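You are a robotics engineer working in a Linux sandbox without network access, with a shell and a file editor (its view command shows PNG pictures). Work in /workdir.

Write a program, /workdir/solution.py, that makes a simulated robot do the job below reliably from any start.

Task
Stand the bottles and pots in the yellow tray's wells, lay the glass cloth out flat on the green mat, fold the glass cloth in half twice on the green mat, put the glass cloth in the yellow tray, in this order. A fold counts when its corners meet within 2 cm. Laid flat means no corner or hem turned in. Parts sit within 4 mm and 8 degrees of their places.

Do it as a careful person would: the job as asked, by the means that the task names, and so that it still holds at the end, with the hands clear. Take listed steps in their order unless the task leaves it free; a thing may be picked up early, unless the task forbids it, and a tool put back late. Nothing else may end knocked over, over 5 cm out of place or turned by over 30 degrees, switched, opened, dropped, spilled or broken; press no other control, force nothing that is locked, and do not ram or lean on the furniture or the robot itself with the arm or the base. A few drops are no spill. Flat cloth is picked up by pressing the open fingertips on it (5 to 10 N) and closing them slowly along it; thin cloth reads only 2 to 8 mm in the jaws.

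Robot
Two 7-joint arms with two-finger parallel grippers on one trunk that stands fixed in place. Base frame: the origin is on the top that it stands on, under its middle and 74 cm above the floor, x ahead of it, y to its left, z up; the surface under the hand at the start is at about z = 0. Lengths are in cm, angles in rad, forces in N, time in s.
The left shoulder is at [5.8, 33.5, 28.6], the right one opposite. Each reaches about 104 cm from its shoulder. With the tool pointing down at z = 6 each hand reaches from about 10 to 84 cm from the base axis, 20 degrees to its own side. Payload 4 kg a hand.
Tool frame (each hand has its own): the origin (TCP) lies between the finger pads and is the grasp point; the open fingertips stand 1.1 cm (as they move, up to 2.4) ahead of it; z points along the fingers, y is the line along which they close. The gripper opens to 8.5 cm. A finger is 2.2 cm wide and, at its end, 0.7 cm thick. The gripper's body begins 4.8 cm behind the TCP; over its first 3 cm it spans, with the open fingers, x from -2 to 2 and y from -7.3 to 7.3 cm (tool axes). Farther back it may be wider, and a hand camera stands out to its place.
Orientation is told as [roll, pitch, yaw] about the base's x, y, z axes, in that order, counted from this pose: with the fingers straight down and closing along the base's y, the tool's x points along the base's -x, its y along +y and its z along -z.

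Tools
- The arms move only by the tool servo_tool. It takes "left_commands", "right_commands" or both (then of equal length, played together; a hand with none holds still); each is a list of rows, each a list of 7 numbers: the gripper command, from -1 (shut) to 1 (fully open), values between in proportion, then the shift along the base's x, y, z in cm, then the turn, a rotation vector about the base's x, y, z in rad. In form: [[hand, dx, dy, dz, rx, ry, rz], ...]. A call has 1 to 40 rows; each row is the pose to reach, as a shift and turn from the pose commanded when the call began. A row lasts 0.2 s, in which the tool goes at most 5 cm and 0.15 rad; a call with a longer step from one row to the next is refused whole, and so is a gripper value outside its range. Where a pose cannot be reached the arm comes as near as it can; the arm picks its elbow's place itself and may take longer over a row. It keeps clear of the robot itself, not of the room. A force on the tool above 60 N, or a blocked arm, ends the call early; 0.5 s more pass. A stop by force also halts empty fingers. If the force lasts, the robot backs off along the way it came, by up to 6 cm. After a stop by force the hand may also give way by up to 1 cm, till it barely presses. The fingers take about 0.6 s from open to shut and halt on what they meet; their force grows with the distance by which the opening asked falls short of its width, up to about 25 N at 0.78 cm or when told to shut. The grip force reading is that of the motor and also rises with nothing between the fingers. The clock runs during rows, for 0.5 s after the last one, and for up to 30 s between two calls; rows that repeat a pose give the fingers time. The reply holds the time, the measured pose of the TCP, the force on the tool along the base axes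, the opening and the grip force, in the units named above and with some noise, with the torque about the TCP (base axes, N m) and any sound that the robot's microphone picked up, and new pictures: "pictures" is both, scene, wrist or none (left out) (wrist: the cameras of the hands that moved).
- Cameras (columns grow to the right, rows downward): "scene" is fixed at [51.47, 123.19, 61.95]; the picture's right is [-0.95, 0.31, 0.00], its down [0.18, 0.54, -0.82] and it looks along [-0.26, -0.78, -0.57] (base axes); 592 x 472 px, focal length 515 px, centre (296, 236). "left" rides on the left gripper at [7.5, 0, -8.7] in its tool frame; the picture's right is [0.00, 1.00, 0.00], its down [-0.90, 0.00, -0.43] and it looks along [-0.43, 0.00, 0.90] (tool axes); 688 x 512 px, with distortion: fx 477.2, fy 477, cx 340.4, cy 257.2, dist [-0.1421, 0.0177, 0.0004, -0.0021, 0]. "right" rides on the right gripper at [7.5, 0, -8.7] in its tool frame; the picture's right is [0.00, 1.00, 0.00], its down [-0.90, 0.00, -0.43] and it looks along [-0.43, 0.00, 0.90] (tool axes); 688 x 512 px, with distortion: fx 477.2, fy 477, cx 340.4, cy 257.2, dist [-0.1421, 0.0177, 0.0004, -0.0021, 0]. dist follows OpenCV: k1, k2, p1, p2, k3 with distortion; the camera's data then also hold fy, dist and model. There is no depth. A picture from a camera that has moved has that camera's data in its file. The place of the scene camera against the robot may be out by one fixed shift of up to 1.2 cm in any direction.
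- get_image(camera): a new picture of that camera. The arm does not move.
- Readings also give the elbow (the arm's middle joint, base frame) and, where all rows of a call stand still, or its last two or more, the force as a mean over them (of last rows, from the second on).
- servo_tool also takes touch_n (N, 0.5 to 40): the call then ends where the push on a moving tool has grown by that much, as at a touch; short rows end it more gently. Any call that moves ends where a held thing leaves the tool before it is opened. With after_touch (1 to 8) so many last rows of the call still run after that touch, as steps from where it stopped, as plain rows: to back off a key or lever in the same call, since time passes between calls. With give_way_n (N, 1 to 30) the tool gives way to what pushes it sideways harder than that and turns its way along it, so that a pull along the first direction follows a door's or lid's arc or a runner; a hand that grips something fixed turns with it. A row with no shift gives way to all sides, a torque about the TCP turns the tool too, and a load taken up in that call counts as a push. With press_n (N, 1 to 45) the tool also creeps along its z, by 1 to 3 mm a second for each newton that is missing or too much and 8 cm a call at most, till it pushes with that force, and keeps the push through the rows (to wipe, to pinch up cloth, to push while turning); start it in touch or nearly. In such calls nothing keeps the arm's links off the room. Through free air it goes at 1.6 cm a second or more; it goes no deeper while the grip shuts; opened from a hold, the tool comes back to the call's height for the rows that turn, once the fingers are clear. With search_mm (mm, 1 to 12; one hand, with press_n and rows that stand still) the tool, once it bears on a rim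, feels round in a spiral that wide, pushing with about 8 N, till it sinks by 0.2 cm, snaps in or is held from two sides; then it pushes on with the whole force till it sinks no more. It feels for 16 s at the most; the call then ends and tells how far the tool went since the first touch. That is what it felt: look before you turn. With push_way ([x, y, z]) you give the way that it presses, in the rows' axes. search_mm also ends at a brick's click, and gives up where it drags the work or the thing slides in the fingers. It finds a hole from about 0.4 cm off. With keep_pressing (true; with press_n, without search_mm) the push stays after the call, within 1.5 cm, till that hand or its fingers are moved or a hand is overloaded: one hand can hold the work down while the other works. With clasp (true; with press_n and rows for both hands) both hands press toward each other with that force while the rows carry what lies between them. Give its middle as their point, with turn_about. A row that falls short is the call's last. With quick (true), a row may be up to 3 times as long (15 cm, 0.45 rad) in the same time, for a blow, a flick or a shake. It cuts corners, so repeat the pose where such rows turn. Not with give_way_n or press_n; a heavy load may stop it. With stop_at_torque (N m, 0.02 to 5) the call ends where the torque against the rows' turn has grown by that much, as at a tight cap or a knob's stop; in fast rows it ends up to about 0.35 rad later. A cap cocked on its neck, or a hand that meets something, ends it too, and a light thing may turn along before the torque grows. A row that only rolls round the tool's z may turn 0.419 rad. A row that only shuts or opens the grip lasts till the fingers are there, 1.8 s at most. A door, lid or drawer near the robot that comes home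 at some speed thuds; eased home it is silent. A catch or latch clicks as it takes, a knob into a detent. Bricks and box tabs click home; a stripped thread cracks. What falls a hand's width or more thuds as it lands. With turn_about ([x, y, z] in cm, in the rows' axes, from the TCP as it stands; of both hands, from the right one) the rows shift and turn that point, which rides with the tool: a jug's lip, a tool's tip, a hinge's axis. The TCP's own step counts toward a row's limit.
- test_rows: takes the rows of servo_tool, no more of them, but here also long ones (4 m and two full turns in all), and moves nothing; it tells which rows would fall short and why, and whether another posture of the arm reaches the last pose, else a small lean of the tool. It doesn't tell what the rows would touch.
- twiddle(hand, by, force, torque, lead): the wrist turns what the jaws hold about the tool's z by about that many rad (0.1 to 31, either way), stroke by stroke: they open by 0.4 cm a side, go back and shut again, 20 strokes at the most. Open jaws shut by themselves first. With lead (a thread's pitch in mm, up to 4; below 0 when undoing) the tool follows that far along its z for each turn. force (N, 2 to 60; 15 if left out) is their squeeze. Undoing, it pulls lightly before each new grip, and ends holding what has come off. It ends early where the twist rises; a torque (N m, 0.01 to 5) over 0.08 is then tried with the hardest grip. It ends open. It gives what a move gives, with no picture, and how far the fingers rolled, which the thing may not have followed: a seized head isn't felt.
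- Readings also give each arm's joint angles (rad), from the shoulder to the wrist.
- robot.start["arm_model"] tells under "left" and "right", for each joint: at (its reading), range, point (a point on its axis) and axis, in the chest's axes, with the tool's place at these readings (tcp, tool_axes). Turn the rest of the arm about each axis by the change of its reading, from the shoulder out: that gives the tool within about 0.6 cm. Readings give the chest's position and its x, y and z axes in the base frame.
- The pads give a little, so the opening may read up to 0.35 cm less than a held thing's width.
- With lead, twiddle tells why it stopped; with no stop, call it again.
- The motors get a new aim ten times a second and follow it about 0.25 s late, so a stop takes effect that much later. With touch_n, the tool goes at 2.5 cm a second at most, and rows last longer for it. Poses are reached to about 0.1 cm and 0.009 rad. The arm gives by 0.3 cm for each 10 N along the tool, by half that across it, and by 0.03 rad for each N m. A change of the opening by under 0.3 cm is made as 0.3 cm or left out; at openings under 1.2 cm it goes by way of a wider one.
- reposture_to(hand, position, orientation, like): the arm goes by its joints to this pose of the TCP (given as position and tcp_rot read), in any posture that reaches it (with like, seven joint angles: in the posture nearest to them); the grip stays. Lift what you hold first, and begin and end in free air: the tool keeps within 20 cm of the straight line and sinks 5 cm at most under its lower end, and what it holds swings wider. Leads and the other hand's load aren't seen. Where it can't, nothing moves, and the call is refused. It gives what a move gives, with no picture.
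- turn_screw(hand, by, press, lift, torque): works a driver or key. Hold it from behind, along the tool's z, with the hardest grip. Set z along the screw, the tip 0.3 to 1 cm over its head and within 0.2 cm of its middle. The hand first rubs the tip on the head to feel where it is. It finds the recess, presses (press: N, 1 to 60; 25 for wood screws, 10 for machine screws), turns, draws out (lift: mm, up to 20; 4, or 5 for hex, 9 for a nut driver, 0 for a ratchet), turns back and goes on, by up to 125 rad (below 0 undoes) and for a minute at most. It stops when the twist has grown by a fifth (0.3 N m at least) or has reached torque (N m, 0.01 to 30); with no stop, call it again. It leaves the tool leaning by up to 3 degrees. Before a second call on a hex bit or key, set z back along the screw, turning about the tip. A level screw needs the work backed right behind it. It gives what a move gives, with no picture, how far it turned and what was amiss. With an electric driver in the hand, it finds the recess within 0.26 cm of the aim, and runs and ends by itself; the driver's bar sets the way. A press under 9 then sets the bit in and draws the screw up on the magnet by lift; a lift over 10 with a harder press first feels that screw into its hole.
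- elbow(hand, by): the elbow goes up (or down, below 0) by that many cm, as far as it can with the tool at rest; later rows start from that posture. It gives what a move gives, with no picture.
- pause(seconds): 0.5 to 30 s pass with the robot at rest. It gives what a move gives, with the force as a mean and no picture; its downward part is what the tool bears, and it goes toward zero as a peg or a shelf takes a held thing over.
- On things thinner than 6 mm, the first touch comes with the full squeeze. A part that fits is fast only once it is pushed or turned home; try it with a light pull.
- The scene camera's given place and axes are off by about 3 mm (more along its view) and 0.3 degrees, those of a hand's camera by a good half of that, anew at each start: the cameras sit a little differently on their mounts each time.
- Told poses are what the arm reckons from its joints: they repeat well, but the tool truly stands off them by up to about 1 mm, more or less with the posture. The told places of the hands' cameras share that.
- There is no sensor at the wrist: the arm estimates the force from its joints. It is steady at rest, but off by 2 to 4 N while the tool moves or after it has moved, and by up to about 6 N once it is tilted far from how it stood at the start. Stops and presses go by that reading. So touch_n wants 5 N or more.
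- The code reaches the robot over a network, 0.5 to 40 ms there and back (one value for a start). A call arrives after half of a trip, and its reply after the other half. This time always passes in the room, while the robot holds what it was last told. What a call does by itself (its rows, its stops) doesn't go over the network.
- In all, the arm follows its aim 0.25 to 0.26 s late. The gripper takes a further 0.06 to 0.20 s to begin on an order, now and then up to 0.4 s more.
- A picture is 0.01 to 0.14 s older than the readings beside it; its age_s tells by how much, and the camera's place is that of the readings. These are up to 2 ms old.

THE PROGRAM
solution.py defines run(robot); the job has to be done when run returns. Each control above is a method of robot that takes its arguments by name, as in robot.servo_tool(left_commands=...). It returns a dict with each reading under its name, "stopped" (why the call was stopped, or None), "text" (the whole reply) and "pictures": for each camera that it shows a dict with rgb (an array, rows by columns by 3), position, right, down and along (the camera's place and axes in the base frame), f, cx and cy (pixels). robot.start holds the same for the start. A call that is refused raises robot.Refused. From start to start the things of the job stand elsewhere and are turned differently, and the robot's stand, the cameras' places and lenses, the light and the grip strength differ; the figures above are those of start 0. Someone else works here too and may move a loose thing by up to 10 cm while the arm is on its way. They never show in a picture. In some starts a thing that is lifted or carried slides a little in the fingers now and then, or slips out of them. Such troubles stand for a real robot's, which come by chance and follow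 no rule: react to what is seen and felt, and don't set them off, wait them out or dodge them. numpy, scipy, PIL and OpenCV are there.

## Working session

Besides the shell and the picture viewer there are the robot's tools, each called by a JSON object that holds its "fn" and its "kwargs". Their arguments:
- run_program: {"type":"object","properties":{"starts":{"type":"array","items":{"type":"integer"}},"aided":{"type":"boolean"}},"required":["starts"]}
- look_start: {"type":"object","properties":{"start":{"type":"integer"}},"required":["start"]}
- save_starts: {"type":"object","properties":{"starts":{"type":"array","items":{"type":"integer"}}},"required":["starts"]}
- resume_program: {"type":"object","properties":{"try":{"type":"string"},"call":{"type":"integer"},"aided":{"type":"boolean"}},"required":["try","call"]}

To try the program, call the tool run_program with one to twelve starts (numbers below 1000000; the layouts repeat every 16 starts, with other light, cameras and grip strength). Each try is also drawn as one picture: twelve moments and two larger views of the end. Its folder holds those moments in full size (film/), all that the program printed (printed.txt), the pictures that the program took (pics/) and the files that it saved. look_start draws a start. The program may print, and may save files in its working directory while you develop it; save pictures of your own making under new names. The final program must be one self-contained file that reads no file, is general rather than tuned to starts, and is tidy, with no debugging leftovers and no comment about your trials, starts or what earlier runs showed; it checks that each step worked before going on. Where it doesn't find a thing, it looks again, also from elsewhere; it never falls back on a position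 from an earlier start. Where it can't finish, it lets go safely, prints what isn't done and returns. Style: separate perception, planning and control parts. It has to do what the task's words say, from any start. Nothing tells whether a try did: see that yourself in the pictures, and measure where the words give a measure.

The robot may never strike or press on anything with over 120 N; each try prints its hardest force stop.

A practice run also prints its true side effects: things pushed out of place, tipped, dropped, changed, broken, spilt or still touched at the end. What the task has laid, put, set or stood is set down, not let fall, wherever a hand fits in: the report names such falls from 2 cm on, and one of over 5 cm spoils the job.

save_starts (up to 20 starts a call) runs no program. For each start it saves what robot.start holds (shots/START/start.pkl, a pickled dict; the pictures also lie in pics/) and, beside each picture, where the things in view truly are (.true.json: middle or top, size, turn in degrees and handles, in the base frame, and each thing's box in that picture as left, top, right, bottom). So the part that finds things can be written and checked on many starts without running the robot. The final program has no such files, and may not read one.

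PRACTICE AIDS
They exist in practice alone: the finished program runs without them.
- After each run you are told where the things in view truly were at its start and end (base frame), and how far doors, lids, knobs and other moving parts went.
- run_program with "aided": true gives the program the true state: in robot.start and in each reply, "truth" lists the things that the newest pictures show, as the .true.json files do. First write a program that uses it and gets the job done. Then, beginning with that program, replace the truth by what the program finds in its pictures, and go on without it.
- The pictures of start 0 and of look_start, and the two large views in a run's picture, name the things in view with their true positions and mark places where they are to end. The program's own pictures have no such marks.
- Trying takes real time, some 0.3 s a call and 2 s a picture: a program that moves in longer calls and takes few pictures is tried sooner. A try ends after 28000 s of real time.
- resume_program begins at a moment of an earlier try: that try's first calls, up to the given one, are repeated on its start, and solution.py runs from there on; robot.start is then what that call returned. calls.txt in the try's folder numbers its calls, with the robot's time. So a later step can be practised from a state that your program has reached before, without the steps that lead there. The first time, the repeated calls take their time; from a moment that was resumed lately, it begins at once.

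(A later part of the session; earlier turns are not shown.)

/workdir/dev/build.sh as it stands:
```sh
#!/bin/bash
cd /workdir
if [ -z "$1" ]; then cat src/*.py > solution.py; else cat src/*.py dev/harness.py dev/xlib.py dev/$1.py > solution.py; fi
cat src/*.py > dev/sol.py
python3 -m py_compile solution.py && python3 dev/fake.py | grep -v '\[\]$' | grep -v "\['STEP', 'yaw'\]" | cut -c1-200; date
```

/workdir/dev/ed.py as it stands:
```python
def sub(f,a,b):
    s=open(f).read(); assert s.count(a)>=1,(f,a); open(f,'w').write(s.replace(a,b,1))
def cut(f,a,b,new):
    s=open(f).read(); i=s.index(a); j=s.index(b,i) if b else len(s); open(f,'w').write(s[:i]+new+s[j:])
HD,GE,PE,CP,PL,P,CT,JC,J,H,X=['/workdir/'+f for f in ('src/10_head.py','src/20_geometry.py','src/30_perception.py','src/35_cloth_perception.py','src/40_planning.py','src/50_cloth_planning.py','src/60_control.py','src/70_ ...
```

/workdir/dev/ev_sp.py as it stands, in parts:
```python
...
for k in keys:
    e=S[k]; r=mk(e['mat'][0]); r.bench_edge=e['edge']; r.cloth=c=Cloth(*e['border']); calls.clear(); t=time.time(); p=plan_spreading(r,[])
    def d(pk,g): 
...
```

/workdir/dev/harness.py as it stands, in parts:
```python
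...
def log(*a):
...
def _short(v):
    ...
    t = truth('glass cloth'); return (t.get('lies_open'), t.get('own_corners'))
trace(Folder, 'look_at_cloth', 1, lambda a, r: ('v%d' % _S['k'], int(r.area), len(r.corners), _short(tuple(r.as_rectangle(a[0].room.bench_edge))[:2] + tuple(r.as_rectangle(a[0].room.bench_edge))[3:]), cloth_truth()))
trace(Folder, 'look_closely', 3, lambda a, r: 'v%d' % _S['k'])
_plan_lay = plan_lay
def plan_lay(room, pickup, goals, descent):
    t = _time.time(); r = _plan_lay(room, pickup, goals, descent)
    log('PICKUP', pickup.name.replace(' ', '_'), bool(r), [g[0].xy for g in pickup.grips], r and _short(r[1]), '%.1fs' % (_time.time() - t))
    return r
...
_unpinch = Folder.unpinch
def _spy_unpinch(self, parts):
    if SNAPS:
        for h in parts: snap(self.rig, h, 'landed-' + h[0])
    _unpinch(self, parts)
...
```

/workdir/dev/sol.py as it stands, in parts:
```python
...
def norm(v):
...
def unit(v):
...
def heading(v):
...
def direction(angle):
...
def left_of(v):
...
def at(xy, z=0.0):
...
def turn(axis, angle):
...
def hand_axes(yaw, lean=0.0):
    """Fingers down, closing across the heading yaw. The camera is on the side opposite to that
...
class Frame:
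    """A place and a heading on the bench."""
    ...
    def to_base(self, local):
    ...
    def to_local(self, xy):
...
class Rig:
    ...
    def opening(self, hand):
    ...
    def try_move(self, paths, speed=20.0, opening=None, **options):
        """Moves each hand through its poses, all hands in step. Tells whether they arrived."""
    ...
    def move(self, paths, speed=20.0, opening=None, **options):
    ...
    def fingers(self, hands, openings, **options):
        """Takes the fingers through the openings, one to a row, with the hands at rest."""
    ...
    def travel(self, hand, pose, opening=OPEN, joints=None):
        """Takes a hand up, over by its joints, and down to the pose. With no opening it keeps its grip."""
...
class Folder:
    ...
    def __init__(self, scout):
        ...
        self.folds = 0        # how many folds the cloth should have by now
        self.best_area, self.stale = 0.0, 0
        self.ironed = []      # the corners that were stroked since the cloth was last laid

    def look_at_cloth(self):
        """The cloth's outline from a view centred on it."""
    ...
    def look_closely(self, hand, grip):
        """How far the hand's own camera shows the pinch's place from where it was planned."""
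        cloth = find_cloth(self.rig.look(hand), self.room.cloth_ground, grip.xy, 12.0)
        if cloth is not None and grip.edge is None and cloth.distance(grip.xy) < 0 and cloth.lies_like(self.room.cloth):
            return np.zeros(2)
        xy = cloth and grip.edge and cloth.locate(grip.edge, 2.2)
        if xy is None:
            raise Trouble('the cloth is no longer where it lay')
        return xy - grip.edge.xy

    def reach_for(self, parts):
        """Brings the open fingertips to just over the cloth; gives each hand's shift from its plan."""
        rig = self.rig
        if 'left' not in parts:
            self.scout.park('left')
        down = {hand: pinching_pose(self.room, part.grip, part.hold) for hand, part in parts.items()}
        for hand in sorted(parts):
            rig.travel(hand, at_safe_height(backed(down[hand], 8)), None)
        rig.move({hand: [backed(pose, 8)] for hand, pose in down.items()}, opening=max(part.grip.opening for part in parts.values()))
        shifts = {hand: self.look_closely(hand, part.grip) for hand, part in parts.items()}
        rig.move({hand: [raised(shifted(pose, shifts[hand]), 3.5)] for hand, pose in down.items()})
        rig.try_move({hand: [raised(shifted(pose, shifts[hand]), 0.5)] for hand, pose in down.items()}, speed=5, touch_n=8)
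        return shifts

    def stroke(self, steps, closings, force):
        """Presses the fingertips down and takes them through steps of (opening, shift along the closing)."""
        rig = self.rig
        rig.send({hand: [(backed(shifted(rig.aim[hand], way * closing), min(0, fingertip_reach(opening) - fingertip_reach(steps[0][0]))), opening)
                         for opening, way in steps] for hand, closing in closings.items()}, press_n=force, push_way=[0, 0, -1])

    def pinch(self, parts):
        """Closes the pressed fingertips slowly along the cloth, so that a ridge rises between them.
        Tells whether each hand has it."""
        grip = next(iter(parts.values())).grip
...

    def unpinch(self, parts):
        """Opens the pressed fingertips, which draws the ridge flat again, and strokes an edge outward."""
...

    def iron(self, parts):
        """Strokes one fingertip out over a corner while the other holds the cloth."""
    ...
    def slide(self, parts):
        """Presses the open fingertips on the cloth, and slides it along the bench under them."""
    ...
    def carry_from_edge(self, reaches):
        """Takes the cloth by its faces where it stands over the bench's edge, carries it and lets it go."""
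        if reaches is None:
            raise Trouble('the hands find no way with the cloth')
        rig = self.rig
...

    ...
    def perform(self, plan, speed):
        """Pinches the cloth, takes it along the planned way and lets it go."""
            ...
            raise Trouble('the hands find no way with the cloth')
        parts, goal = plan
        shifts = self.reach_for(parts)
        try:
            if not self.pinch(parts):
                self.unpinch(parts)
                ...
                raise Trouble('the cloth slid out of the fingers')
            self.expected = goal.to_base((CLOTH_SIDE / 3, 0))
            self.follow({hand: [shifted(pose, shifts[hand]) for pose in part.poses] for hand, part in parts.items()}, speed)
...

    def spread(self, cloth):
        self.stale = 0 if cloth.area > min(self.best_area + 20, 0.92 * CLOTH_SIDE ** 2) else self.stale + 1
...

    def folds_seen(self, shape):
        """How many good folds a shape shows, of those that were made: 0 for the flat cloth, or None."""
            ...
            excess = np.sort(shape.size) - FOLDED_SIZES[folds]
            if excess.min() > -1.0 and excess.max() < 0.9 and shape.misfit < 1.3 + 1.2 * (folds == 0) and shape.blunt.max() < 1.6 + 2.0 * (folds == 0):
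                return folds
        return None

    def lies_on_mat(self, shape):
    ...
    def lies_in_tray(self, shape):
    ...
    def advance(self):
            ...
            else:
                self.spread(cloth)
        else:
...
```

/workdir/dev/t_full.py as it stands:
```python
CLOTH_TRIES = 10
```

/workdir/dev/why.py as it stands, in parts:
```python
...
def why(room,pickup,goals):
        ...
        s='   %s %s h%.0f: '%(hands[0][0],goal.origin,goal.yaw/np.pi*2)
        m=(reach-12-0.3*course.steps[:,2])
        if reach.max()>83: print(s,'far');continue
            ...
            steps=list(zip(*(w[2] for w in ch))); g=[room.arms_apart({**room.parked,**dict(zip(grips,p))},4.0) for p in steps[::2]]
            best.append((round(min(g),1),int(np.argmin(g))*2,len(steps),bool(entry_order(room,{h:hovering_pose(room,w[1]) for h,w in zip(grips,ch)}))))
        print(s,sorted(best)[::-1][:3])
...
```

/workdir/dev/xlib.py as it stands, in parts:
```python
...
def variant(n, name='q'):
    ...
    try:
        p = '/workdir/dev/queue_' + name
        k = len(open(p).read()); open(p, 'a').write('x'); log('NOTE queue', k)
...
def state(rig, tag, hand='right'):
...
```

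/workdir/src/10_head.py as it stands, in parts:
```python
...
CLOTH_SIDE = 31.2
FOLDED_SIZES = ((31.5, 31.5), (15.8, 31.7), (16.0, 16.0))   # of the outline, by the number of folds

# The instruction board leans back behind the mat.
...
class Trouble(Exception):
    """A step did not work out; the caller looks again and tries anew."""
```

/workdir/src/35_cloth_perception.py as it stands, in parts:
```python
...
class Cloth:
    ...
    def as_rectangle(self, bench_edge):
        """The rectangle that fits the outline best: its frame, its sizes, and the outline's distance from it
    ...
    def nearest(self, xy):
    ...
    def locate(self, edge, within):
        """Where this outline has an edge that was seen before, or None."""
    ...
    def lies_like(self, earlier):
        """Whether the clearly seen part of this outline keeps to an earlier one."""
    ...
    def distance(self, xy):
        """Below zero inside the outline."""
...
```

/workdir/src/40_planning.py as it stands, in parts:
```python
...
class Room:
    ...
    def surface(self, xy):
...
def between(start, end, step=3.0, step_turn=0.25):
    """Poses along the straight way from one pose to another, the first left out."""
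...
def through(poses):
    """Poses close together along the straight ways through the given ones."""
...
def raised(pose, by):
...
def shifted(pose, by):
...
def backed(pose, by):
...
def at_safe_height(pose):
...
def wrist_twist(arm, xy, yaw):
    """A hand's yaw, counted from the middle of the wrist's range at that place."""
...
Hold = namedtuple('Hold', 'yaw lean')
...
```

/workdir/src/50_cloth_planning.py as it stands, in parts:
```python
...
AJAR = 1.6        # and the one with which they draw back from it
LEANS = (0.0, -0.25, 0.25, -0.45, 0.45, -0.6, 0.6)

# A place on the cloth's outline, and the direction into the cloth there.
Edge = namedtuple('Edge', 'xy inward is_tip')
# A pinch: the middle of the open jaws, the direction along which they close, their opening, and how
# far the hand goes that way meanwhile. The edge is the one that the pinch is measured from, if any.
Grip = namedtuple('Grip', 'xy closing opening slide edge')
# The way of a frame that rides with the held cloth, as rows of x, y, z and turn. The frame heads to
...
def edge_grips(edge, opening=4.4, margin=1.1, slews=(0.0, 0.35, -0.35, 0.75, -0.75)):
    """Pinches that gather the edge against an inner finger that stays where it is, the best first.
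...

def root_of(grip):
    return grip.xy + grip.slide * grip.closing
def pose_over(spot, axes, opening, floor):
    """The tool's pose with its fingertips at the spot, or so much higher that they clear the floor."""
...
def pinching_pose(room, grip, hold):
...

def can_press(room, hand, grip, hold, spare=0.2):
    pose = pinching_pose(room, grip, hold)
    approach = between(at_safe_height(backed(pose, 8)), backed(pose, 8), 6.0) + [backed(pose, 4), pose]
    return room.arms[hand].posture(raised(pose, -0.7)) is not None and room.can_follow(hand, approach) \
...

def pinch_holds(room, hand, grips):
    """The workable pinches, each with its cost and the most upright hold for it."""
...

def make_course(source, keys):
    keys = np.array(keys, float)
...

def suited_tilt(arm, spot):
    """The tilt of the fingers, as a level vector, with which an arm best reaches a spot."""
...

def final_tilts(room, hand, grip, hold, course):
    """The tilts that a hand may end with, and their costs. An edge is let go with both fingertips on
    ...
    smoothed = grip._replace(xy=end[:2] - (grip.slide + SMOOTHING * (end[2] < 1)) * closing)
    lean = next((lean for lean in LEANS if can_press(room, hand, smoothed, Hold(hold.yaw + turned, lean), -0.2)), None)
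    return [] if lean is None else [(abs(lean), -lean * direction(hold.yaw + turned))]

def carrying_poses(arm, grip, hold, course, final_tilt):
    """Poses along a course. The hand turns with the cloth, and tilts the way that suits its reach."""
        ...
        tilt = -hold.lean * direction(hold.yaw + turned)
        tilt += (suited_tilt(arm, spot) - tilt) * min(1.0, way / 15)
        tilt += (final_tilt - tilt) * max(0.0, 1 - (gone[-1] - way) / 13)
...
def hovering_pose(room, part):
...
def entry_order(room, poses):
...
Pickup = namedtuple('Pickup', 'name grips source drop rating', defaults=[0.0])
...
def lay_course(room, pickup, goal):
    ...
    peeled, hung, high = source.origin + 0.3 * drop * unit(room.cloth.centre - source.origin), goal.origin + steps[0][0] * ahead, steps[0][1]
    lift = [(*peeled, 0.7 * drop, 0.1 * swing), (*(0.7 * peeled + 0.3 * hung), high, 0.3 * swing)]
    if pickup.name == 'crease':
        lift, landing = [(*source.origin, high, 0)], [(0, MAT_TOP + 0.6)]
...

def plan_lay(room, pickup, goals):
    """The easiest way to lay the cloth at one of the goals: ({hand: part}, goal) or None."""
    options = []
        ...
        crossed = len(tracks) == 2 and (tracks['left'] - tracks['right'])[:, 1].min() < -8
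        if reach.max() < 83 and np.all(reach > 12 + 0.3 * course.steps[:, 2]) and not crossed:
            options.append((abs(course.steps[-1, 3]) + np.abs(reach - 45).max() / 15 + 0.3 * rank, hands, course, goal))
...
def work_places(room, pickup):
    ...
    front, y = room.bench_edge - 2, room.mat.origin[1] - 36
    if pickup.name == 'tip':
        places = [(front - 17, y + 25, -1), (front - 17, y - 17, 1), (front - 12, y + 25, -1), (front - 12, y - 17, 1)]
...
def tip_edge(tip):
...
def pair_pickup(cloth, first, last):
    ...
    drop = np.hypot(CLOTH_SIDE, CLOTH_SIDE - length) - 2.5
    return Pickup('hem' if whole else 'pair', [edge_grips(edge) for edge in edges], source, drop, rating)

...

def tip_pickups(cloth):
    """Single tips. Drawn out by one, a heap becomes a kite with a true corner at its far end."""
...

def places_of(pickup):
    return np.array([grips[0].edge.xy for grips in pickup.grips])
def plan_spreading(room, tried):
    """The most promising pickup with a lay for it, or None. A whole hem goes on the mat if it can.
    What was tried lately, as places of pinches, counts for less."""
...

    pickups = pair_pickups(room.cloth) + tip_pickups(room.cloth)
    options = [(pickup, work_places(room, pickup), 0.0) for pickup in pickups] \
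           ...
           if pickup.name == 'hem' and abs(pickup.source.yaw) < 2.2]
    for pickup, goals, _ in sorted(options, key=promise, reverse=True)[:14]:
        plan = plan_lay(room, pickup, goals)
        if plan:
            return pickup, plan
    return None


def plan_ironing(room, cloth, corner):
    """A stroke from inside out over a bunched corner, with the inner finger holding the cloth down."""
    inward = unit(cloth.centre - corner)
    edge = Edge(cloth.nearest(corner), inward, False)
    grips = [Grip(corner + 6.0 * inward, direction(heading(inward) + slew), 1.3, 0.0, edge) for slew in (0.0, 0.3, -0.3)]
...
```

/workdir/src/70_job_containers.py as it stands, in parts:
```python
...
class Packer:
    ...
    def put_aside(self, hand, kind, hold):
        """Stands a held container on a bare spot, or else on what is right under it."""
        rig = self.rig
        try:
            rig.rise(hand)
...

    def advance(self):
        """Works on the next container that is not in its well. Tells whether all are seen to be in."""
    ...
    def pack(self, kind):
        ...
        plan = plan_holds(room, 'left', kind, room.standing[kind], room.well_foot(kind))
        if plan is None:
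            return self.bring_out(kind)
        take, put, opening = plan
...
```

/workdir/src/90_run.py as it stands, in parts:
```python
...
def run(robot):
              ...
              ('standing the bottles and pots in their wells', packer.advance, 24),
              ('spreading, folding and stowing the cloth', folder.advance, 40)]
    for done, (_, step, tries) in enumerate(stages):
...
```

```bash
cd /workdir; cat > /tmp/p.py <<'E'
import sys; sys.path.insert(0,'/workdir/dev')
from ed import *
sub(P,"LEANS = (0.0, -0.25, 0.25, -0.45, 0.45, -0.6, 0.6)\n","""LEANS = (0.0, -0.25, 0.25, -0.45, 0.45, -0.6, 0.6)
# The tilt of the fingers is told as a level vector: where they point, and by what angle.
TILTS = np.array([tilt for tilt in product(np.linspace(-0.6, 0.6, 25), repeat=2) if norm(tilt) < 0.63])
""")
sub(P,"""# far the hand goes that way meanwhile. The edge is the one that the pinch is measured from, if any.
Grip = namedtuple('Grip', 'xy closing opening slide edge')""","""# far the hand goes that way meanwhile. The edge is the one that the pinch is measured from, and the
# partner the way from it to the other hand's pinch, if any.
Grip = namedtuple('Grip', 'xy closing opening slide edge partner', defaults=[None])""")
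cut(P,"def pinch_holds","def make_course",'''def crowding(tilt, grip, turned=0.0):
    """How much more the fingers ought to point at the other hand, so that the wrists keep apart."""
    if grip.partner is None:
        return 0.0
    return np.maximum(0.0, (28 - norm(grip.partner)) / 40 - tilt @ direction(heading(grip.partner) + turned))


def best_lean(room, hand, grip, yaw, turned=0.0, spare=0.2):
    """The cheapest lean with which a hand can press there, and its cost, or None."""
    costs = {lean: abs(lean) + 2.5 * crowding(-lean * direction(yaw + turned), grip, turned) for lean in LEANS}
    return next(((lean, costs[lean]) for lean in sorted(LEANS, key=costs.get) if can_press(room, hand, grip, Hold(yaw + turned, lean), spare)), None)


def pinch_holds(room, hand, grips):
    """The workable pinches, each with its cost and the best hold for it."""
    for rank, grip in enumerate(grips):
        for yaw in heading(grip.closing) + np.array([1, -1]) * np.pi / 2:
            best = abs(wrist_twist(room.arms[hand], grip.xy, yaw)) < 2.85 and best_lean(room, hand, grip, yaw)
            if best:
                yield 2 * best[1] + 0.3 * rank, grip, Hold(yaw, best[0])


''')
cut(P,"def suited_tilt","def final_tilts",'''def suited_tilt(arm, spot, crowded):
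    """The tilt with which an arm best reaches a spot, given how much each tilt crowds the other hand."""
    wrists = spot + 33 * np.c_[-TILTS, np.cos(norm(TILTS))]
    costs = norm(TILTS) ** 2 + ((norm(wrists - arm.points[1]) - 42) / 27) ** 2 + 6 * crowded ** 2
    weights = np.exp((costs.min() - costs) / 0.01)
    return weights @ TILTS / weights.sum()


''')
cut(P,"    lean = next((lean for lean in LEANS if can_press(room, hand, smoothed","def carrying_poses",'''    best = best_lean(room, hand, smoothed, hold.yaw, turned, -0.2)
    return [(best[1], -best[0] * direction(hold.yaw + turned))] if best else []


''')
sub(P,"suited_tilt(arm, spot) - tilt","suited_tilt(arm, spot, crowding(TILTS, grip, turned)) - tilt")
sub(P,"np.all(reach > 12 + 0.3 * course.steps[:, 2])","reach.min() > 11")
sub(P,'''def root_of(grip):''','''def paired(some, others):
    """The pinches of two hands, each with the way to its partner."""
    return [[grip._replace(partner=partners[0].xy - grip.xy) for grip in grips] for grips, partners in ((some, others), (others, some))]


def root_of(grip):''')
sub(P,"[edge_grips(edge) for edge in edges]","paired(*map(edge_grips, edges))")
E
python3 /tmp/p.py; dev/build.sh; cd dev; sed -i 's/m=(reach-12-0.3\*course.steps\[:,2\])/m=reach-11/; s/round(min(g),1)/round(float(min(g)),1)/' why.py;  python3 why.py 0:28 10:24 3:46 4:39 6:38 9:32 8:43 5:54 6:45 0:49 10:47 11:33
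```

```text
undefined: ['far_pickups', 'hem_pickups']
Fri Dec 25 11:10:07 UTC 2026
0:28 pair [22.21  9.43 41.06 -2.73] 1.0 drop 30
   l [14.4   6.94] h0: [('l', 9, 4), ('r', 9, 4)] [(5.2, 2, 37, True), (3.7, 2, 37, True), (2.9, 2, 37, True)]
   l [30.6  21.94] h-1: [('l', 9, 4), ('r', 9, 3)] [(4.7, 2, 39, True), (3.0, 2, 39, True), (2.9, 38, 39, True)]
   l [30.6  -8.06] h1: [('l', 9, 4), ('r', 9, 4)] [(2.9, 16, 33, True), (2.8, 4, 33, True), (0.6, 2, 33, True)]
   r [45.6   6.94] h2: [('r', 9, 4), ('l', 10, 4)] [(3.1, 34, 38, True), (2.5, 34, 38, True), (1.2, 34, 38, False)]
   r [45.6   4.44] h2: [('r', 9, 3), ('l', 10, 4)] [(2.5, 34, 38, True), (1.2, 34, 38, False), (1.2, 2, 38, False)]
   r [30.6  -8.06] h1: [('r', 9, 4), ('l', 10, 4)] [(1.3, 28, 33, False), (1.3, 28, 33, False), (1.0, 2, 33, False)]
10:24 pair [ 18.62   6.22  36.93 -10.41] 0.8 drop 29
   l [13.    1.74] h0: [('l', 9, 4), ('r', 8, 4)] [(2.0, 2, 35, True), (2.0, 2, 35, True), (0.7, 32, 35, True)]
   l [25.49 16.74] h-1: [('l', 9, 4), ('r', 8, 2)] [(5.0, 2, 38, True), (2.8, 34, 38, True), (2.7, 34, 38, True)]
   l [ 25.49 -13.26] h1: [('l', 9, 4), ('r', 8, 4)] [(3.9, 14, 32, True), (2.6, 2, 32, True), (2.4, 2, 32, True)]
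3:46 pair [39.69 34.98 16.62 21.66] -1.0 drop 29
   l [14.6   6.91] h0: [('l', 9, 3), ('r', 8, 4)] [(6.4, 30, 37, True), (5.5, 2, 37, True), (5.4, 2, 37, True)]
   l [30.8  21.91] h-1: [('l', 9, 4), ('r', 8, 4)] [(6.0, 16, 35, True), (6.0, 16, 35, True), (5.5, 34, 35, True)]
   l [30.8  -8.09] h1: [('l', 9, 1), ('r', 8, 3)] [(1.6, 36, 38, True), (1.0, 36, 38, True), (-2.1, 36, 38, True)]
4:39 pair [41.72 22.03 18.07 37.09] -2.1 drop 29
   r [45.82  7.11] h2: [('r', 9, 4), ('l', 5, 3)] [(6.8, 28, 33, True), (6.3, 20, 33, True), (6.2, 30, 33, True)]
   r [45.82  4.61] h2: [('r', 9, 4), ('l', 5, 3)] [(6.7, 30, 34, True), (6.2, 30, 34, True), (6.1, 22, 34, True)]
   r [30.82 22.11] h-1: [('r', 9, 4), ('l', 5, 0)] []
   r [30.82 -7.89] h1: [('r', 9, 4), ('l', 5, 4)] [(4.2, 20, 38, True), (4.1, 20, 38, True), (4.0, 20, 38, True)]
6:38 pair [32.61 43.04 18.89 23.81] -0.6 drop 30
   l [14.29  6.82] h0: [('l', 8, 3), ('r', 9, 4)] [(3.3, 30, 37, True), (3.3, 30, 37, True), (2.9, 32, 37, True)]
   l [30.49 21.82] h-1: [('l', 8, 4), ('r', 9, 4)] [(5.3, 26, 37, True), (4.0, 32, 37, True), (4.0, 32, 37, True)]
   l [30.49 -8.18] h1: [('l', 8, 0), ('r', 9, 4)] []
9:32 pair [30.24 38.33 13.24 21.31] -0.8 drop 30
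   l [14.45  6.93] h0: [('l', 8, 3), ('r', 9, 4)] [(5.8, 34, 38, True), (4.2, 30, 38, True), (4.1, 2, 38, True)]
   l [30.65 21.93] h-1: [('l', 8, 4), ('r', 9, 4)] [(6.1, 4, 37, True), (6.0, 4, 37, True), (4.3, 32, 37, True)]
   l [30.65 -8.07] h1: [('l', 8, 1), ('r', 9, 4)] [(5.6, 2, 37, True), (4.8, 26, 37, True), (3.6, 0, 37, True)]
8:43 hem [42.14 17.05 42.97 48.1 ] 3.1 drop 29
   r [45.41 -3.03] h2: [('r', 8, 4), ('l', 10, 4)] [(8.0, 26, 38, True), (7.7, 34, 38, True), (7.2, 34, 38, True)]
   r [45.41 -5.53] h2: [('r', 8, 4), ('l', 10, 4)] [(8.0, 26, 38, True), (7.7, 36, 38, True), (7.2, 36, 38, True)]
   r [30.41 11.97] h-1: [('r', 8, 4), ('l', 10, 4)] [(7.2, 38, 41, True), (7.1, 22, 41, True), (6.9, 38, 41, True)]
   r [ 30.41 -18.03] h1: [('r', 8, 4), ('l', 10, 4)] [(6.6, 16, 35, True), (6.6, 16, 35, True), (6.6, 16, 35, True)]
5:54 pair [30.98 16.75  9.73  1.07] -0.9 drop 29
   l [14.09  2.2 ] h0: [('l', 8, 4), ('r', 9, 4)] [(6.2, 8, 37, True), (5.6, 28, 37, True), (5.2, 6, 37, True)]
   l [30.29 17.2 ] h-1: [('l', 8, 4), ('r', 9, 4)] [(9.1, 28, 33, True), (8.7, 32, 33, True), (8.2, 20, 33, True)]
   l [ 30.29 -12.8 ] h1: [('l', 8, 3), ('r', 9, 2)] [(6.4, 26, 38, True), (5.6, 28, 38, True), (5.3, 20, 38, True)]
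6:45 pair [17.74 23.   44.68 16.02] 1.3 drop 29
   l [14.29  6.82] h0: [('l', 5, 1), ('r', 9, 4)] [(-1.1, 36, 38, True), (-3.7, 36, 38, True), (-4.9, 36, 38, True)]
   l [30.49 21.82] h-1: [('l', 5, 1), ('r', 9, 3)] [(-0.9, 0, 41, False), (-2.0, 0, 41, False), (-9.7, 40, 41, True)]
   l [30.49 -8.18] h1: [('l', 5, 0), ('r', 9, 4)] []
   r [45.49  6.82] h2: [('r', 9, 4), ('l', 10, 4)] [(0.5, 0, 36, True), (0.4, 0, 36, True), (0.2, 0, 36, False)]
   r [45.49  4.32] h2: [('r', 9, 4), ('l', 10, 4)] [(0.5, 0, 36, True), (0.4, 0, 36, True), (0.2, 0, 36, False)]
   r [30.49 -8.18] h1: [('r', 9, 4), ('l', 10, 4)] [(0.8, 6, 29, True), (0.8, 6, 29, True), (0.8, 6, 29, True)]
0:49 pair [32.16  4.83 22.54 31.9 ] -2.8 drop 29
   r [45.6   6.94] h2: [('r', 8, 4), ('l', 5, 4)] [(8.3, 28, 31, True), (6.9, 28, 31, True), (6.7, 28, 31, True)]
   r [45.6   4.44] h2: [('r', 8, 4), ('l', 5, 4)] [(8.3, 28, 32, True), (6.9, 28, 32, True), (6.7, 28, 32, True)]
   r [30.6  21.94] h-1: [('r', 8, 4), ('l', 5, 1)] [(4.1, 30, 34, True), (0.6, 32, 34, True), (0.4, 30, 34, True)]
   r [30.6  -8.06] h1: [('r', 8, 4), ('l', 5, 4)] [(3.1, 18, 36, True), (3.1, 18, 36, True), (3.1, 18, 36, True)]
10:47 hem [12.24 25.32 28.42 -0.09] 0.6 drop 29
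   l [13.    1.74] h0: [('l', 3, 0), ('r', 10, 4)] []
   l [25.49 16.74] h-1: [('l', 3, 1), ('r', 10, 4)] [(1.8, 2, 37, True), (1.7, 2, 37, True), (-0.5, 2, 37, True)]
   l [ 25.49 -13.26] h1: [('l', 3, 0), ('r', 10, 4)] []
11:33 hem [28.17 15.78 37.73 45.26] 2.8 drop 29
   r [45.29  6.85] h2: near(-1.9) [('r', 9, 4), ('l', 10, 3)] [(6.8, 6, 35, True), (6.4, 6, 35, True), (6.4, 6, 35, True)]
   r [45.29  4.35] h2: near(-1.1) [('r', 9, 4), ('l', 10, 3)] [(6.8, 6, 35, True), (6.4, 6, 35, True), (6.4, 6, 35, True)]
   r [30.29 21.85] h-1: [('r', 9, 4), ('l', 10, 2)] [(-1.1, 36, 39, True), (-1.6, 36, 39, True), (-1.9, 36, 39, True)]
   r [30.29 -8.15] h1: [('r', 9, 4), ('l', 10, 4)] [(2.7, 16, 34, True), (2.7, 16, 34, True), (2.7, 16, 34, True)]
```

```bash
cd /workdir; cat > /tmp/p.py <<'E'
import sys; sys.path.insert(0,'/workdir/dev')
from ed import *
cut(P,"    lift = [(*peeled, 0.7 * drop","    if pickup.name == 'crease':",'''    roomy = np.maximum(hung, [room.arms['left'].base[0] + 18, -np.inf])
    lift = [(*peeled, 0.7 * drop, 0.1 * swing), (*(0.7 * peeled + 0.3 * roomy), high, 0.3 * swing), (*roomy, high, swing)] + [(*hung, high, swing)] * 2
''')
cut(P,"def tip_pickups","def places_of",'''def single_pickups(cloth):
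    """Places for one hand. Drawn out by a tip, a heap becomes a kite with a true corner at its far end."""
    edges = [(tip_edge(tip), 0.5 * corner_likeness(tip) + 0.05 * norm(tip.xy - cloth.centre) - 3) for tip in cloth.tips] \\
        + [(Edge(xy, unit(cloth.centre - xy), False), -7.0) for xy in cloth.points[cloth.sure][::60]]
    return [Pickup('single', [edge_grips(edge)], Frame(edge.xy, heading(edge.inward)), np.sqrt(2) * CLOTH_SIDE - 4, rating)
            for edge, rating in edges]


''')
sub(P,"pickup.name == 'tip'","pickup.name == 'single'")
sub(P,"pickups = pair_pickups(room.cloth) + tip_pickups(room.cloth)","pickups = sorted(pair_pickups(room.cloth), key=lambda pickup: -pickup.rating)[:8] + single_pickups(room.cloth)")
sub(P,"reverse=True)[:14]:","reverse=True):")
sub(P,'''def can_press(''','''def dipped_pose(room, grip, hold):
    """A pinching pose with the outer fingertip the lower one, for an edge beside a thicker place."""
    axes = turn(at(left_of(grip.closing)), -0.09 * bool(grip.edge)) @ hand_axes(hold.yaw, hold.lean)
    return pose_over(at(grip.xy + 0.5 * bool(grip.edge) * grip.closing), axes, grip.opening, room.surface(grip.xy))


def can_press(''')
# job
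sub(J,"        self.best_area, self.stale = 0.0, 0\n","        self.tried = []       # the places of the latest pinches for spreading\n")
cut(J,"        if cloth is not None and grip.edge is None","    def stroke",'''        xy = cloth and grip.edge and cloth.locate(grip.edge, 2.2)
        if xy is not None:
            return xy - grip.edge.xy
        if cloth is None or cloth.distance(grip.xy) > 0 or not cloth.lies_like(self.room.cloth):
            raise Trouble('the cloth is no longer where it lay')
        return np.zeros(2)

    def reach_for(self, parts):
        """Brings the open fingertips to just over the cloth; gives each hand's shift from its plan."""
        rig, room = self.rig, self.room
        hovers = {hand: hovering_pose(room, part) for hand, part in parts.items()}
        order = entry_order(room, hovers)
        if order[0] == 'right':
            self.scout.park('left')
        for hand in order:
            rig.travel(hand, at_safe_height(hovers[hand]), None)
        rig.move({hand: [pose] for hand, pose in hovers.items()}, opening=max(part.grip.opening for part in parts.values()))
        shifts = {hand: self.look_closely(hand, part.grip) for hand, part in parts.items()}
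        self.touch_down({hand: shifted(pinching_pose(room, part.grip, part.hold), shifts[hand]) for hand, part in parts.items()})
        return shifts

    def touch_down(self, poses):
        self.rig.move({hand: [raised(pose, 3.5)] for hand, pose in poses.items()})
        self.rig.try_move({hand: [raised(pose, 0.5)] for hand, pose in poses.items()}, speed=5, touch_n=8)

''')
cut(J,"        Tells whether each hand has it.","    def unpinch",'''        Gives the parts of the hands that have too little."""
        grip = next(iter(parts.values())).grip
        shares = np.r_[0, 0, np.linspace(0, 1, 1 + int(grip.opening / 0.45)), 1, 1, 1]
        self.stroke([((1 - s) * grip.opening, s * grip.slide) for s in shares], {hand: part.grip.closing for hand, part in parts.items()}, 8)
        return {hand: part for hand, part in parts.items() if self.rig.opening(hand) < 0.13}

    def take_hold(self, parts, shifts):
        """Pinches the cloth, a second time with a hand that comes up empty, and lifts it a little."""
        rig, missed = self.rig, self.pinch(parts)
        if missed:
            rig.try_move({hand: [raised(rig.aim[hand], 0.6)] for hand in missed}, speed=3)
            rig.fingers(missed, [1.5, 3.0] + [next(iter(missed.values())).grip.opening] * 2)
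            self.touch_down({hand: shifted(dipped_pose(self.room, part.grip, part.hold), shifts[hand]) for hand, part in missed.items()})
            self.pinch(missed)
        pressed = {hand: rig.aim[hand] for hand in parts}
        if min(map(rig.opening, parts)) > 0.08:
            rig.try_move({hand: [raised(pose, 2)] for hand, pose in pressed.items()}, speed=5)
            if min(map(rig.opening, parts)) > 0.08 and not rig.state['stopped']:
                return
            rig.try_move({hand: [raised(pose, 0.4)] for hand, pose in pressed.items()}, speed=5, touch_n=8)
        self.unpinch(parts)
        raise Trouble('the cloth is not in the fingers')

''')
cut(J,"            if not self.pinch(parts):","            self.expected = goal.to_base","            self.take_hold(parts, shifts)\n")
cut(J,"    def spread(self, cloth):","    def folds_seen",'''    def spread(self):
        """Lifts the cloth by the most promising places and lays it down again."""
        pickup, plan = plan_spreading(self.room, self.tried)
        self.ironed, self.tried = [], self.tried[-5:] + [places_of(pickup)]
        self.perform(plan, 14)
        if pickup.name != 'hem':
            self.tried.append(plan[1].to_base(pickup.source.to_local(places_of(pickup))))

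''')
s=open(J).read().replace("self.spread(cloth)","self.spread()"); open(J,'w').write(s)
sub(P,"""            return pickup, plan
    return None""","""            return pickup, plan
    raise Trouble('the hands find no way to spread the cloth')""")
sub(P,"with a lay for it, or None. A whole","with a lay for it. A whole")
# folds
sub(HD,"FOLDED_SIZES = ((31.5, 31.5), (15.8, 31.7), (16.0, 16.0))   # of the outline, by the number of folds\n",
 "FOLDED_SIZES = ((31.5, 31.5), (15.8, 31.7), (15.9, 16.0))   # of the outline, by the number of folds\n")
sub(J,"""            if excess.min() > -1.0 and excess.max() < 0.9 and shape.misfit < 1.3 + 1.2 * (folds == 0) and shape.blunt.max() < 1.6 + 2.0 * (folds == 0):
""","""            if excess.min() > -1.0 and excess.max() < 0.9 and shape.misfit < (2.5, 1.3, 1.0)[folds] and shape.blunt.max() < (3.6, 1.6, 1.15)[folds]:
""")
sub(H,"def plan_lay(room, pickup, goals, descent):\n    t = _time.time(); r = _plan_lay(room, pickup, goals, descent)","def plan_lay(room, pickup, goals):\n    t = _time.time(); r = _plan_lay(room, pickup, goals)")
sub(H,"r and _short(r[1]), '%.1fs' % (_time.time() - t))","r and _short(r[1]), 'r%.1f %.1fs' % (pickup.rating, _time.time() - t))")
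sub(H,"len(r.corners)","sum(t.square for t in r.tips)")
sub(H,"def _spy_unpinch(self, parts):\n","def _spy_unpinch(self, parts):\n    log('LANDED', [self.rig.opening(h) for h in parts])\n")
E
python3 /tmp/p.py; echo "CLOTH_TRIES = 22" > dev/t_full.py; dev/build.sh t_full; cd dev; sed -i 's/p=plan_spreading(r,\[\])/p=plan_spreading(r,[])/' ev_sp.py; (python3 ev_sp.py 039 0 6 > /tmp/a.txt &  python3 ev_sp.py 039 3 6 > /tmp/b.txt; wait); cat /tmp/a.txt /tmp/b.txt | cut -c5-
```

```text
unused: ['aimed', 'begin', 'both', 'do_cloth', 'drag', 'filmed', 'level_axes', 'rel', 'scene', 'shake', 'side_camera', 'slerp', 'swivel', 'tb', 'tips_at', 'variant', 'watcher']
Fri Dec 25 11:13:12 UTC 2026
0:28 m43 A266  => pair(-1.1 22,9 41,-3 h1.0) ->0 e3 n1 1s
0:41 m43 A634  => pair(4.9 12,6 42,6 h1.6) ->1 e15 n1 1s
0:57 m43 A344  => pair(-0.3 28,10 16,30 h-2.6) ->2 e8 n1 1s
1:43 m37 A897 xhemM(6.6 44,46 13,53 h-1.8) => hem(6.7 34,17 44,46 h2.8) ->2 e1 n2 6s
1:58 m37 A508  => hemM(6.9 27,52 27,20 h-0.0) ->0 e32 n1 1s
10:24 m38 A236  => pair(2.4 19,6 37,-10 h0.8) ->1 e2 n1 2s
10:38 m38 A529  => hemM(5.4 9,-2 40,-8 h1.4) ->0 e7 n1 3s
10:54 m38 A396  => pair(2.3 36,13 24,37 h-2.7) ->2 e4 n1 1s
11:33 m43 A723  => hem(6.8 28,16 38,45 h2.8) ->2 e0 n1 1s
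11:50 m43 A478  => pair(1.9 37,10 17,28 h-2.3) ->1 e0 n1 3s
2:27 m43 A321  => single(-2.8 23,13 h-1.3) ->-1 n1 0s
2:42 m43 A503  => hemM(6.9 27,55 27,23 h-0.0) ->0 e30 n1 1s
2:61 m43 A452  => single(-1.8 29,42 h-1.4) ->-1 n1 1s
3:34 m43 A318  => pair(2.6 25,25 39,-3 h0.5) ->0 e14 n1 1s
3:46 m43 A516  => pair(5.2 40,35 17,22 h-1.0) ->0 e4 n1 1s
4:25 m43 A409  => single(-1.6 26,15 h-0.6) ->-1 n1 1s
4:39 m43 A495  => pair(2.6 42,22 18,37 h-2.1) ->2 e4 n1 1s
4:51 m43 A495  => pair(2.6 42,22 18,37 h-2.1) ->2 e4 n1 1s
5:32 m38 A775  => hemM(3.8 28,38 9,16 h-0.7) ->0 e0 n1 2s
5:47 m38 A676  => single(-2.2 31,37 h-1.6) ->-1 n1 1s
6:24 m43 A331  => pair(-1.2 27,16 38,-5 h0.5) ->0 e10 n1 1s
6:38 m43 A359  => pair(4.3 33,43 19,24 h-0.6) ->0 e16 n1 1s
6:54 m43 A484  => pair(1.1 14,-2 45,-5 h1.5) ->1 e12 n1 1s
7:36 m43 A953  => hemM(6.7 12,-2 42,-5 h1.5) ->0 e1 n1 3s
7:53 m43 A506  => hemM(6.9 27,55 27,23 h-0.0) ->0 e31 n1 1s
8:27 m33 A256  => pair(0.9 43,-15 24,-1 h-2.2) ->-1 e1 n1 1s
8:43 m33 A968  => hem(6.7 42,17 43,48 h3.1) ->2 e1 n1 1s
8:62 m33 A373  => pair(2.4 42,-4 26,18 h-2.5) ->2 e3 n1 1s
9:32 m43 A395  => pair(2.9 30,38 13,21 h-0.8) ->0 e0 n1 1s
9:52 m43 A240 xpair(0.6 40,84 25,69 h-0.8) xpair(0.3 25,69 40,84 h2.4) xpair(-1.6 25,82 39,68 h0.8) => single(-1.7 40,84 h-2.3) ->-1 n4 1s
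0:36 m43 A557  => pair(1.8 20,20 17,-1 h-0.1) ->0 e5 n1 2s
0:49 m43 A464  => pair(1.6 32,5 23,32 h-2.8) ->2 e0 n1 1sTraceback (most recent call last):
  File "/workdir/dev/ev_sp.py", line 10, in <module>
    e=S[k]; r=mk(e['mat'][0]); r.bench_edge=e['edge']; r.cloth=c=Cloth(*e['border']); calls.clear(); t=time.time(); p=plan_spreading(r,[])
                                                                                                                      ~~~~~~~~~~~~~~^^^^^^
  File "/workdir/dev/sol.py", line 1250, in plan_spreading
    plan = plan_lay(room, pickup, goals)
  File "/workdir/dev/ev_sp.py", line 7, in pl
    r=_pl(room,pickup,goals); calls.append((pickup,goals,r)); return r
  File "/workdir/dev/sol.py", line 1163, in plan_lay
    parts = plan_parts(room, dict(zip(hands, pickup.grips)), course)
  File "/workdir/dev/sol.py", line 1117, in plan_parts
    and entry_order(room, {hand: hovering_pose(room, part) for hand, part in parts.items()}):
        ~~~~~~~~~~~^^^^^^^^^^^^^^^^^^^^^^^^^^^^^^^^^^^^^^^^^^^^^^^^^^^^^^^^^^^^^^^^^^^^^^^^^
  File "/workdir/dev/sol.py", line 1102, in entry_order
    if room.swing_is_clear(second, room.parked[second], postures[second], room.arms[first].balls(postures[first], OPEN)):
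       ~~~~~~~~~~~~~~~~~~~^^^^^^^^^^^^^^^^^^^^^^^^^^^^^^^^^^^^^^^^^^^^^^^^^^^^^^^^^^^^^^^^^^^^^^^^^^^^^^^^^^^^^^^^^^^^^^
  File "/workdir/dev/sol.py", line 802, in swing_is_clear
    for joints in np.linspace(start, end, 3 + int(np.abs(end - start).max() / 0.15))[1:-1]:
                                                         ~~~~^~~~~~~
TypeError: unsupported operand type(s) for -: 'NoneType' and 'float'
```

```bash
cd /workdir; cat > /tmp/p.py <<'E'
import sys; sys.path.insert(0,'/workdir/dev')
from ed import *
sub(P,"approach = between(at_safe_height(backed(pose, 8)), backed(pose, 8), 6.0) + [backed(pose, 4), pose]","approach = through([at_safe_height(backed(pose, 8)), backed(pose, 8), pose])")
cut(J,"        if reaches is None:\n","        rig = self.rig\n        for hand in sorted(reaches)","")
cut(J,"    def advance(self):",None,'''    def finish_flat(self, shape):
        """Strokes out a bunched corner, or else makes the first fold if the cloth lies flat enough."""
        room = self.room
        for corner, blunt in zip(shape.corners, shape.blunt):
            parts = blunt > 0.75 and sum(norm(corner - done) < 5 for done in self.ironed) < 1 + (blunt > 1.1) and plan_ironing(room, corner)
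            if parts:
                self.ironed.append(corner)
                return self.iron(parts)
        plan = shape.blunt.max() < 1.2 and shape.misfit < 1.2 and plan_first_fold(room, shape)
        if not plan:
            return self.spread()
        self.folds = 1
        self.perform(plan, 9)

    def work_from_edge(self, shape):
        """Folds the strip or stows the packet from the bench's edge, or first slides it there."""
        room = self.room
        reaches = lies_over_edge(room, shape) and (plan_second_fold if self.folds == 1 else plan_stow)(room, shape)
        if not reaches:
            return self.slide(plan_slide(room, shape, edge_place(room, shape)))
        self.folds = 2
        self.carry_from_edge(reaches)

    def advance(self):
        """Looks at the cloth and does the next thing that it needs. Tells whether it lies folded in the tray."""
        shape = self.look_at_cloth().as_rectangle(self.room.bench_edge)
        folds = self.folds_seen(shape)
        self.folds = folds or 0
        if folds == 2:
            self.scout.find_the_tray()
            if self.lies_in_tray(shape):
                return True
        if folds:
            self.work_from_edge(shape)
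        elif folds == 0 and self.lies_on_mat(shape):
            self.finish_flat(shape)
        else:
            self.spread()
        return False


''')
sub(P,"def plan_ironing(room, cloth, corner):","def plan_ironing(room, corner):")
sub(P,"""    inward = unit(cloth.centre - corner)
    edge = Edge(cloth.nearest(corner), inward, False)""","""    inward = unit(room.cloth.centre - corner)
    edge = Edge(room.cloth.nearest(corner), inward, False)""")
cut(J,"        if plan is None:\n","        parts, goal = plan","")
R='/workdir/src/90_run.py'
sub(R,"folder.advance, 40)]","folder.advance, 90),\n              ('checking the wells once more', packer.advance, 8)]")
E
python3 /tmp/p.py; dev/build.sh t_full; cd dev;  (python3 ev_sp.py 039 1 6 > /tmp/a.txt &  python3 ev_sp.py 039 3 6 > /tmp/b.txt; wait); cat /tmp/a.txt /tmp/b.txt | cut -c5- | grep -v ' n1 '; wc -l /tmp/a.txt /tmp/b.txt; cat fake.py
```

```text
unused: ['aimed', 'begin', 'both', 'do_cloth', 'drag', 'filmed', 'level_axes', 'rel', 'scene', 'shake', 'side_camera', 'slerp', 'swivel', 'tb', 'tips_at', 'variant', 'watcher']
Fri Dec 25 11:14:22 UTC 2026
10:41 m38 A554 xhem(6.6 15,16 34,40 h2.5) => pair(4.1 34,40 9,54 h-2.1) ->1 e0 n2 8s
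3:37 m43 A367 xpair(3.1 32,7 14,28 h-2.4) => pair(2.8 14,28 17,-4 h0.1) ->0 e21 n2 5s
3:49 m43 A929 xpair(2.9 43,50 14,50 h-1.6) => pair(2.7 43,20 43,50 h3.1) ->2 e0 n2 3s
5:35 m38 A605 xpair(4.4 13,49 40,34 h1.1) xpair(-1.1 39,62 13,49 h-1.1) => single(-1.2 13,49 h-0.1) ->-1 n3 5s
7:39 m43 A983 xhemM(6.7 14,21 44,21 h1.6) => hemM(4.8 13,51 14,21 h0.0) ->0 e1 n2 3s
10:47 m38 A478 xhemM(5.9 12,25 28,-0 h0.6) xhem(5.9 12,25 28,-0 h0.6) => pair(-1.2 42,22 12,25 h-1.7) ->-1 e25 n3 4s
3:55 m43 A964 xhemM(6.6 13,21 44,22 h1.6) => hemM(4.9 14,51 13,21 h-0.0) ->0 e0 n2 3s
6:45 m43 A359 xpair(4.8 18,23 45,16 h1.3) => pair(1.5 45,16 32,40 h-2.7) ->2 e2 n2 8s
  30 /tmp/a.txt
  30 /tmp/b.txt
  60 total
"""Dry run of solution.py's cloth planning is not possible; this only checks names."""
import ast,sys,builtins
src=open('/workdir/solution.py').read(); t=ast.parse(src)
defined=set(dir(builtins))
for n in ast.walk(t):
    if isinstance(n,(ast.FunctionDef,ast.ClassDef)): defined.add(n.name)
    elif isinstance(n,ast.Name) and isinstance(n.ctx,ast.Store): defined.add(n.id)
    elif isinstance(n,ast.arg): defined.add(n.arg)
    elif isinstance(n,ast.alias): defined.add((n.asname or n.name).split('.')[0])
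    elif isinstance(n,ast.ExceptHandler) and n.name: defined.add(n.name)
print('undefined:',sorted({n.id for n in ast.walk(t) if isinstance(n,ast.Name) and n.id not in defined}))
attrs={n.name for n in ast.walk(t) if isinstance(n,ast.FunctionDef)}|{n.attr for n in ast.walk(t) if isinstance(n,ast.Attribute) and isinstance(n.ctx,ast.Store)}
own=('self','rig','room','scout','folder','packer','arm','view','grid','cloth')
print('unknown attrs:',sorted({n.attr for n in ast.walk(t) if isinstance(n,ast.Attribute) and n.attr not in attrs and ((isinstance(n.value,ast.Name) and n.value.id in own) or (isinstance(n.value,ast.Attribute) and n.value.attr in own))}))
used={n.id for n in ast.walk(t) if isinstance(n,ast.Name) and isinstance(n.ctx,ast.Load)}|{n.attr for n in ast.walk(t) if isinstance(n,ast.Attribute)}
print('unused:',sorted({n.name for n in ast.walk(t) if isinstance(n,(ast.FunctionDef,ast.ClassDef))}-used-{'run','__init__','__getattr__'}))
```

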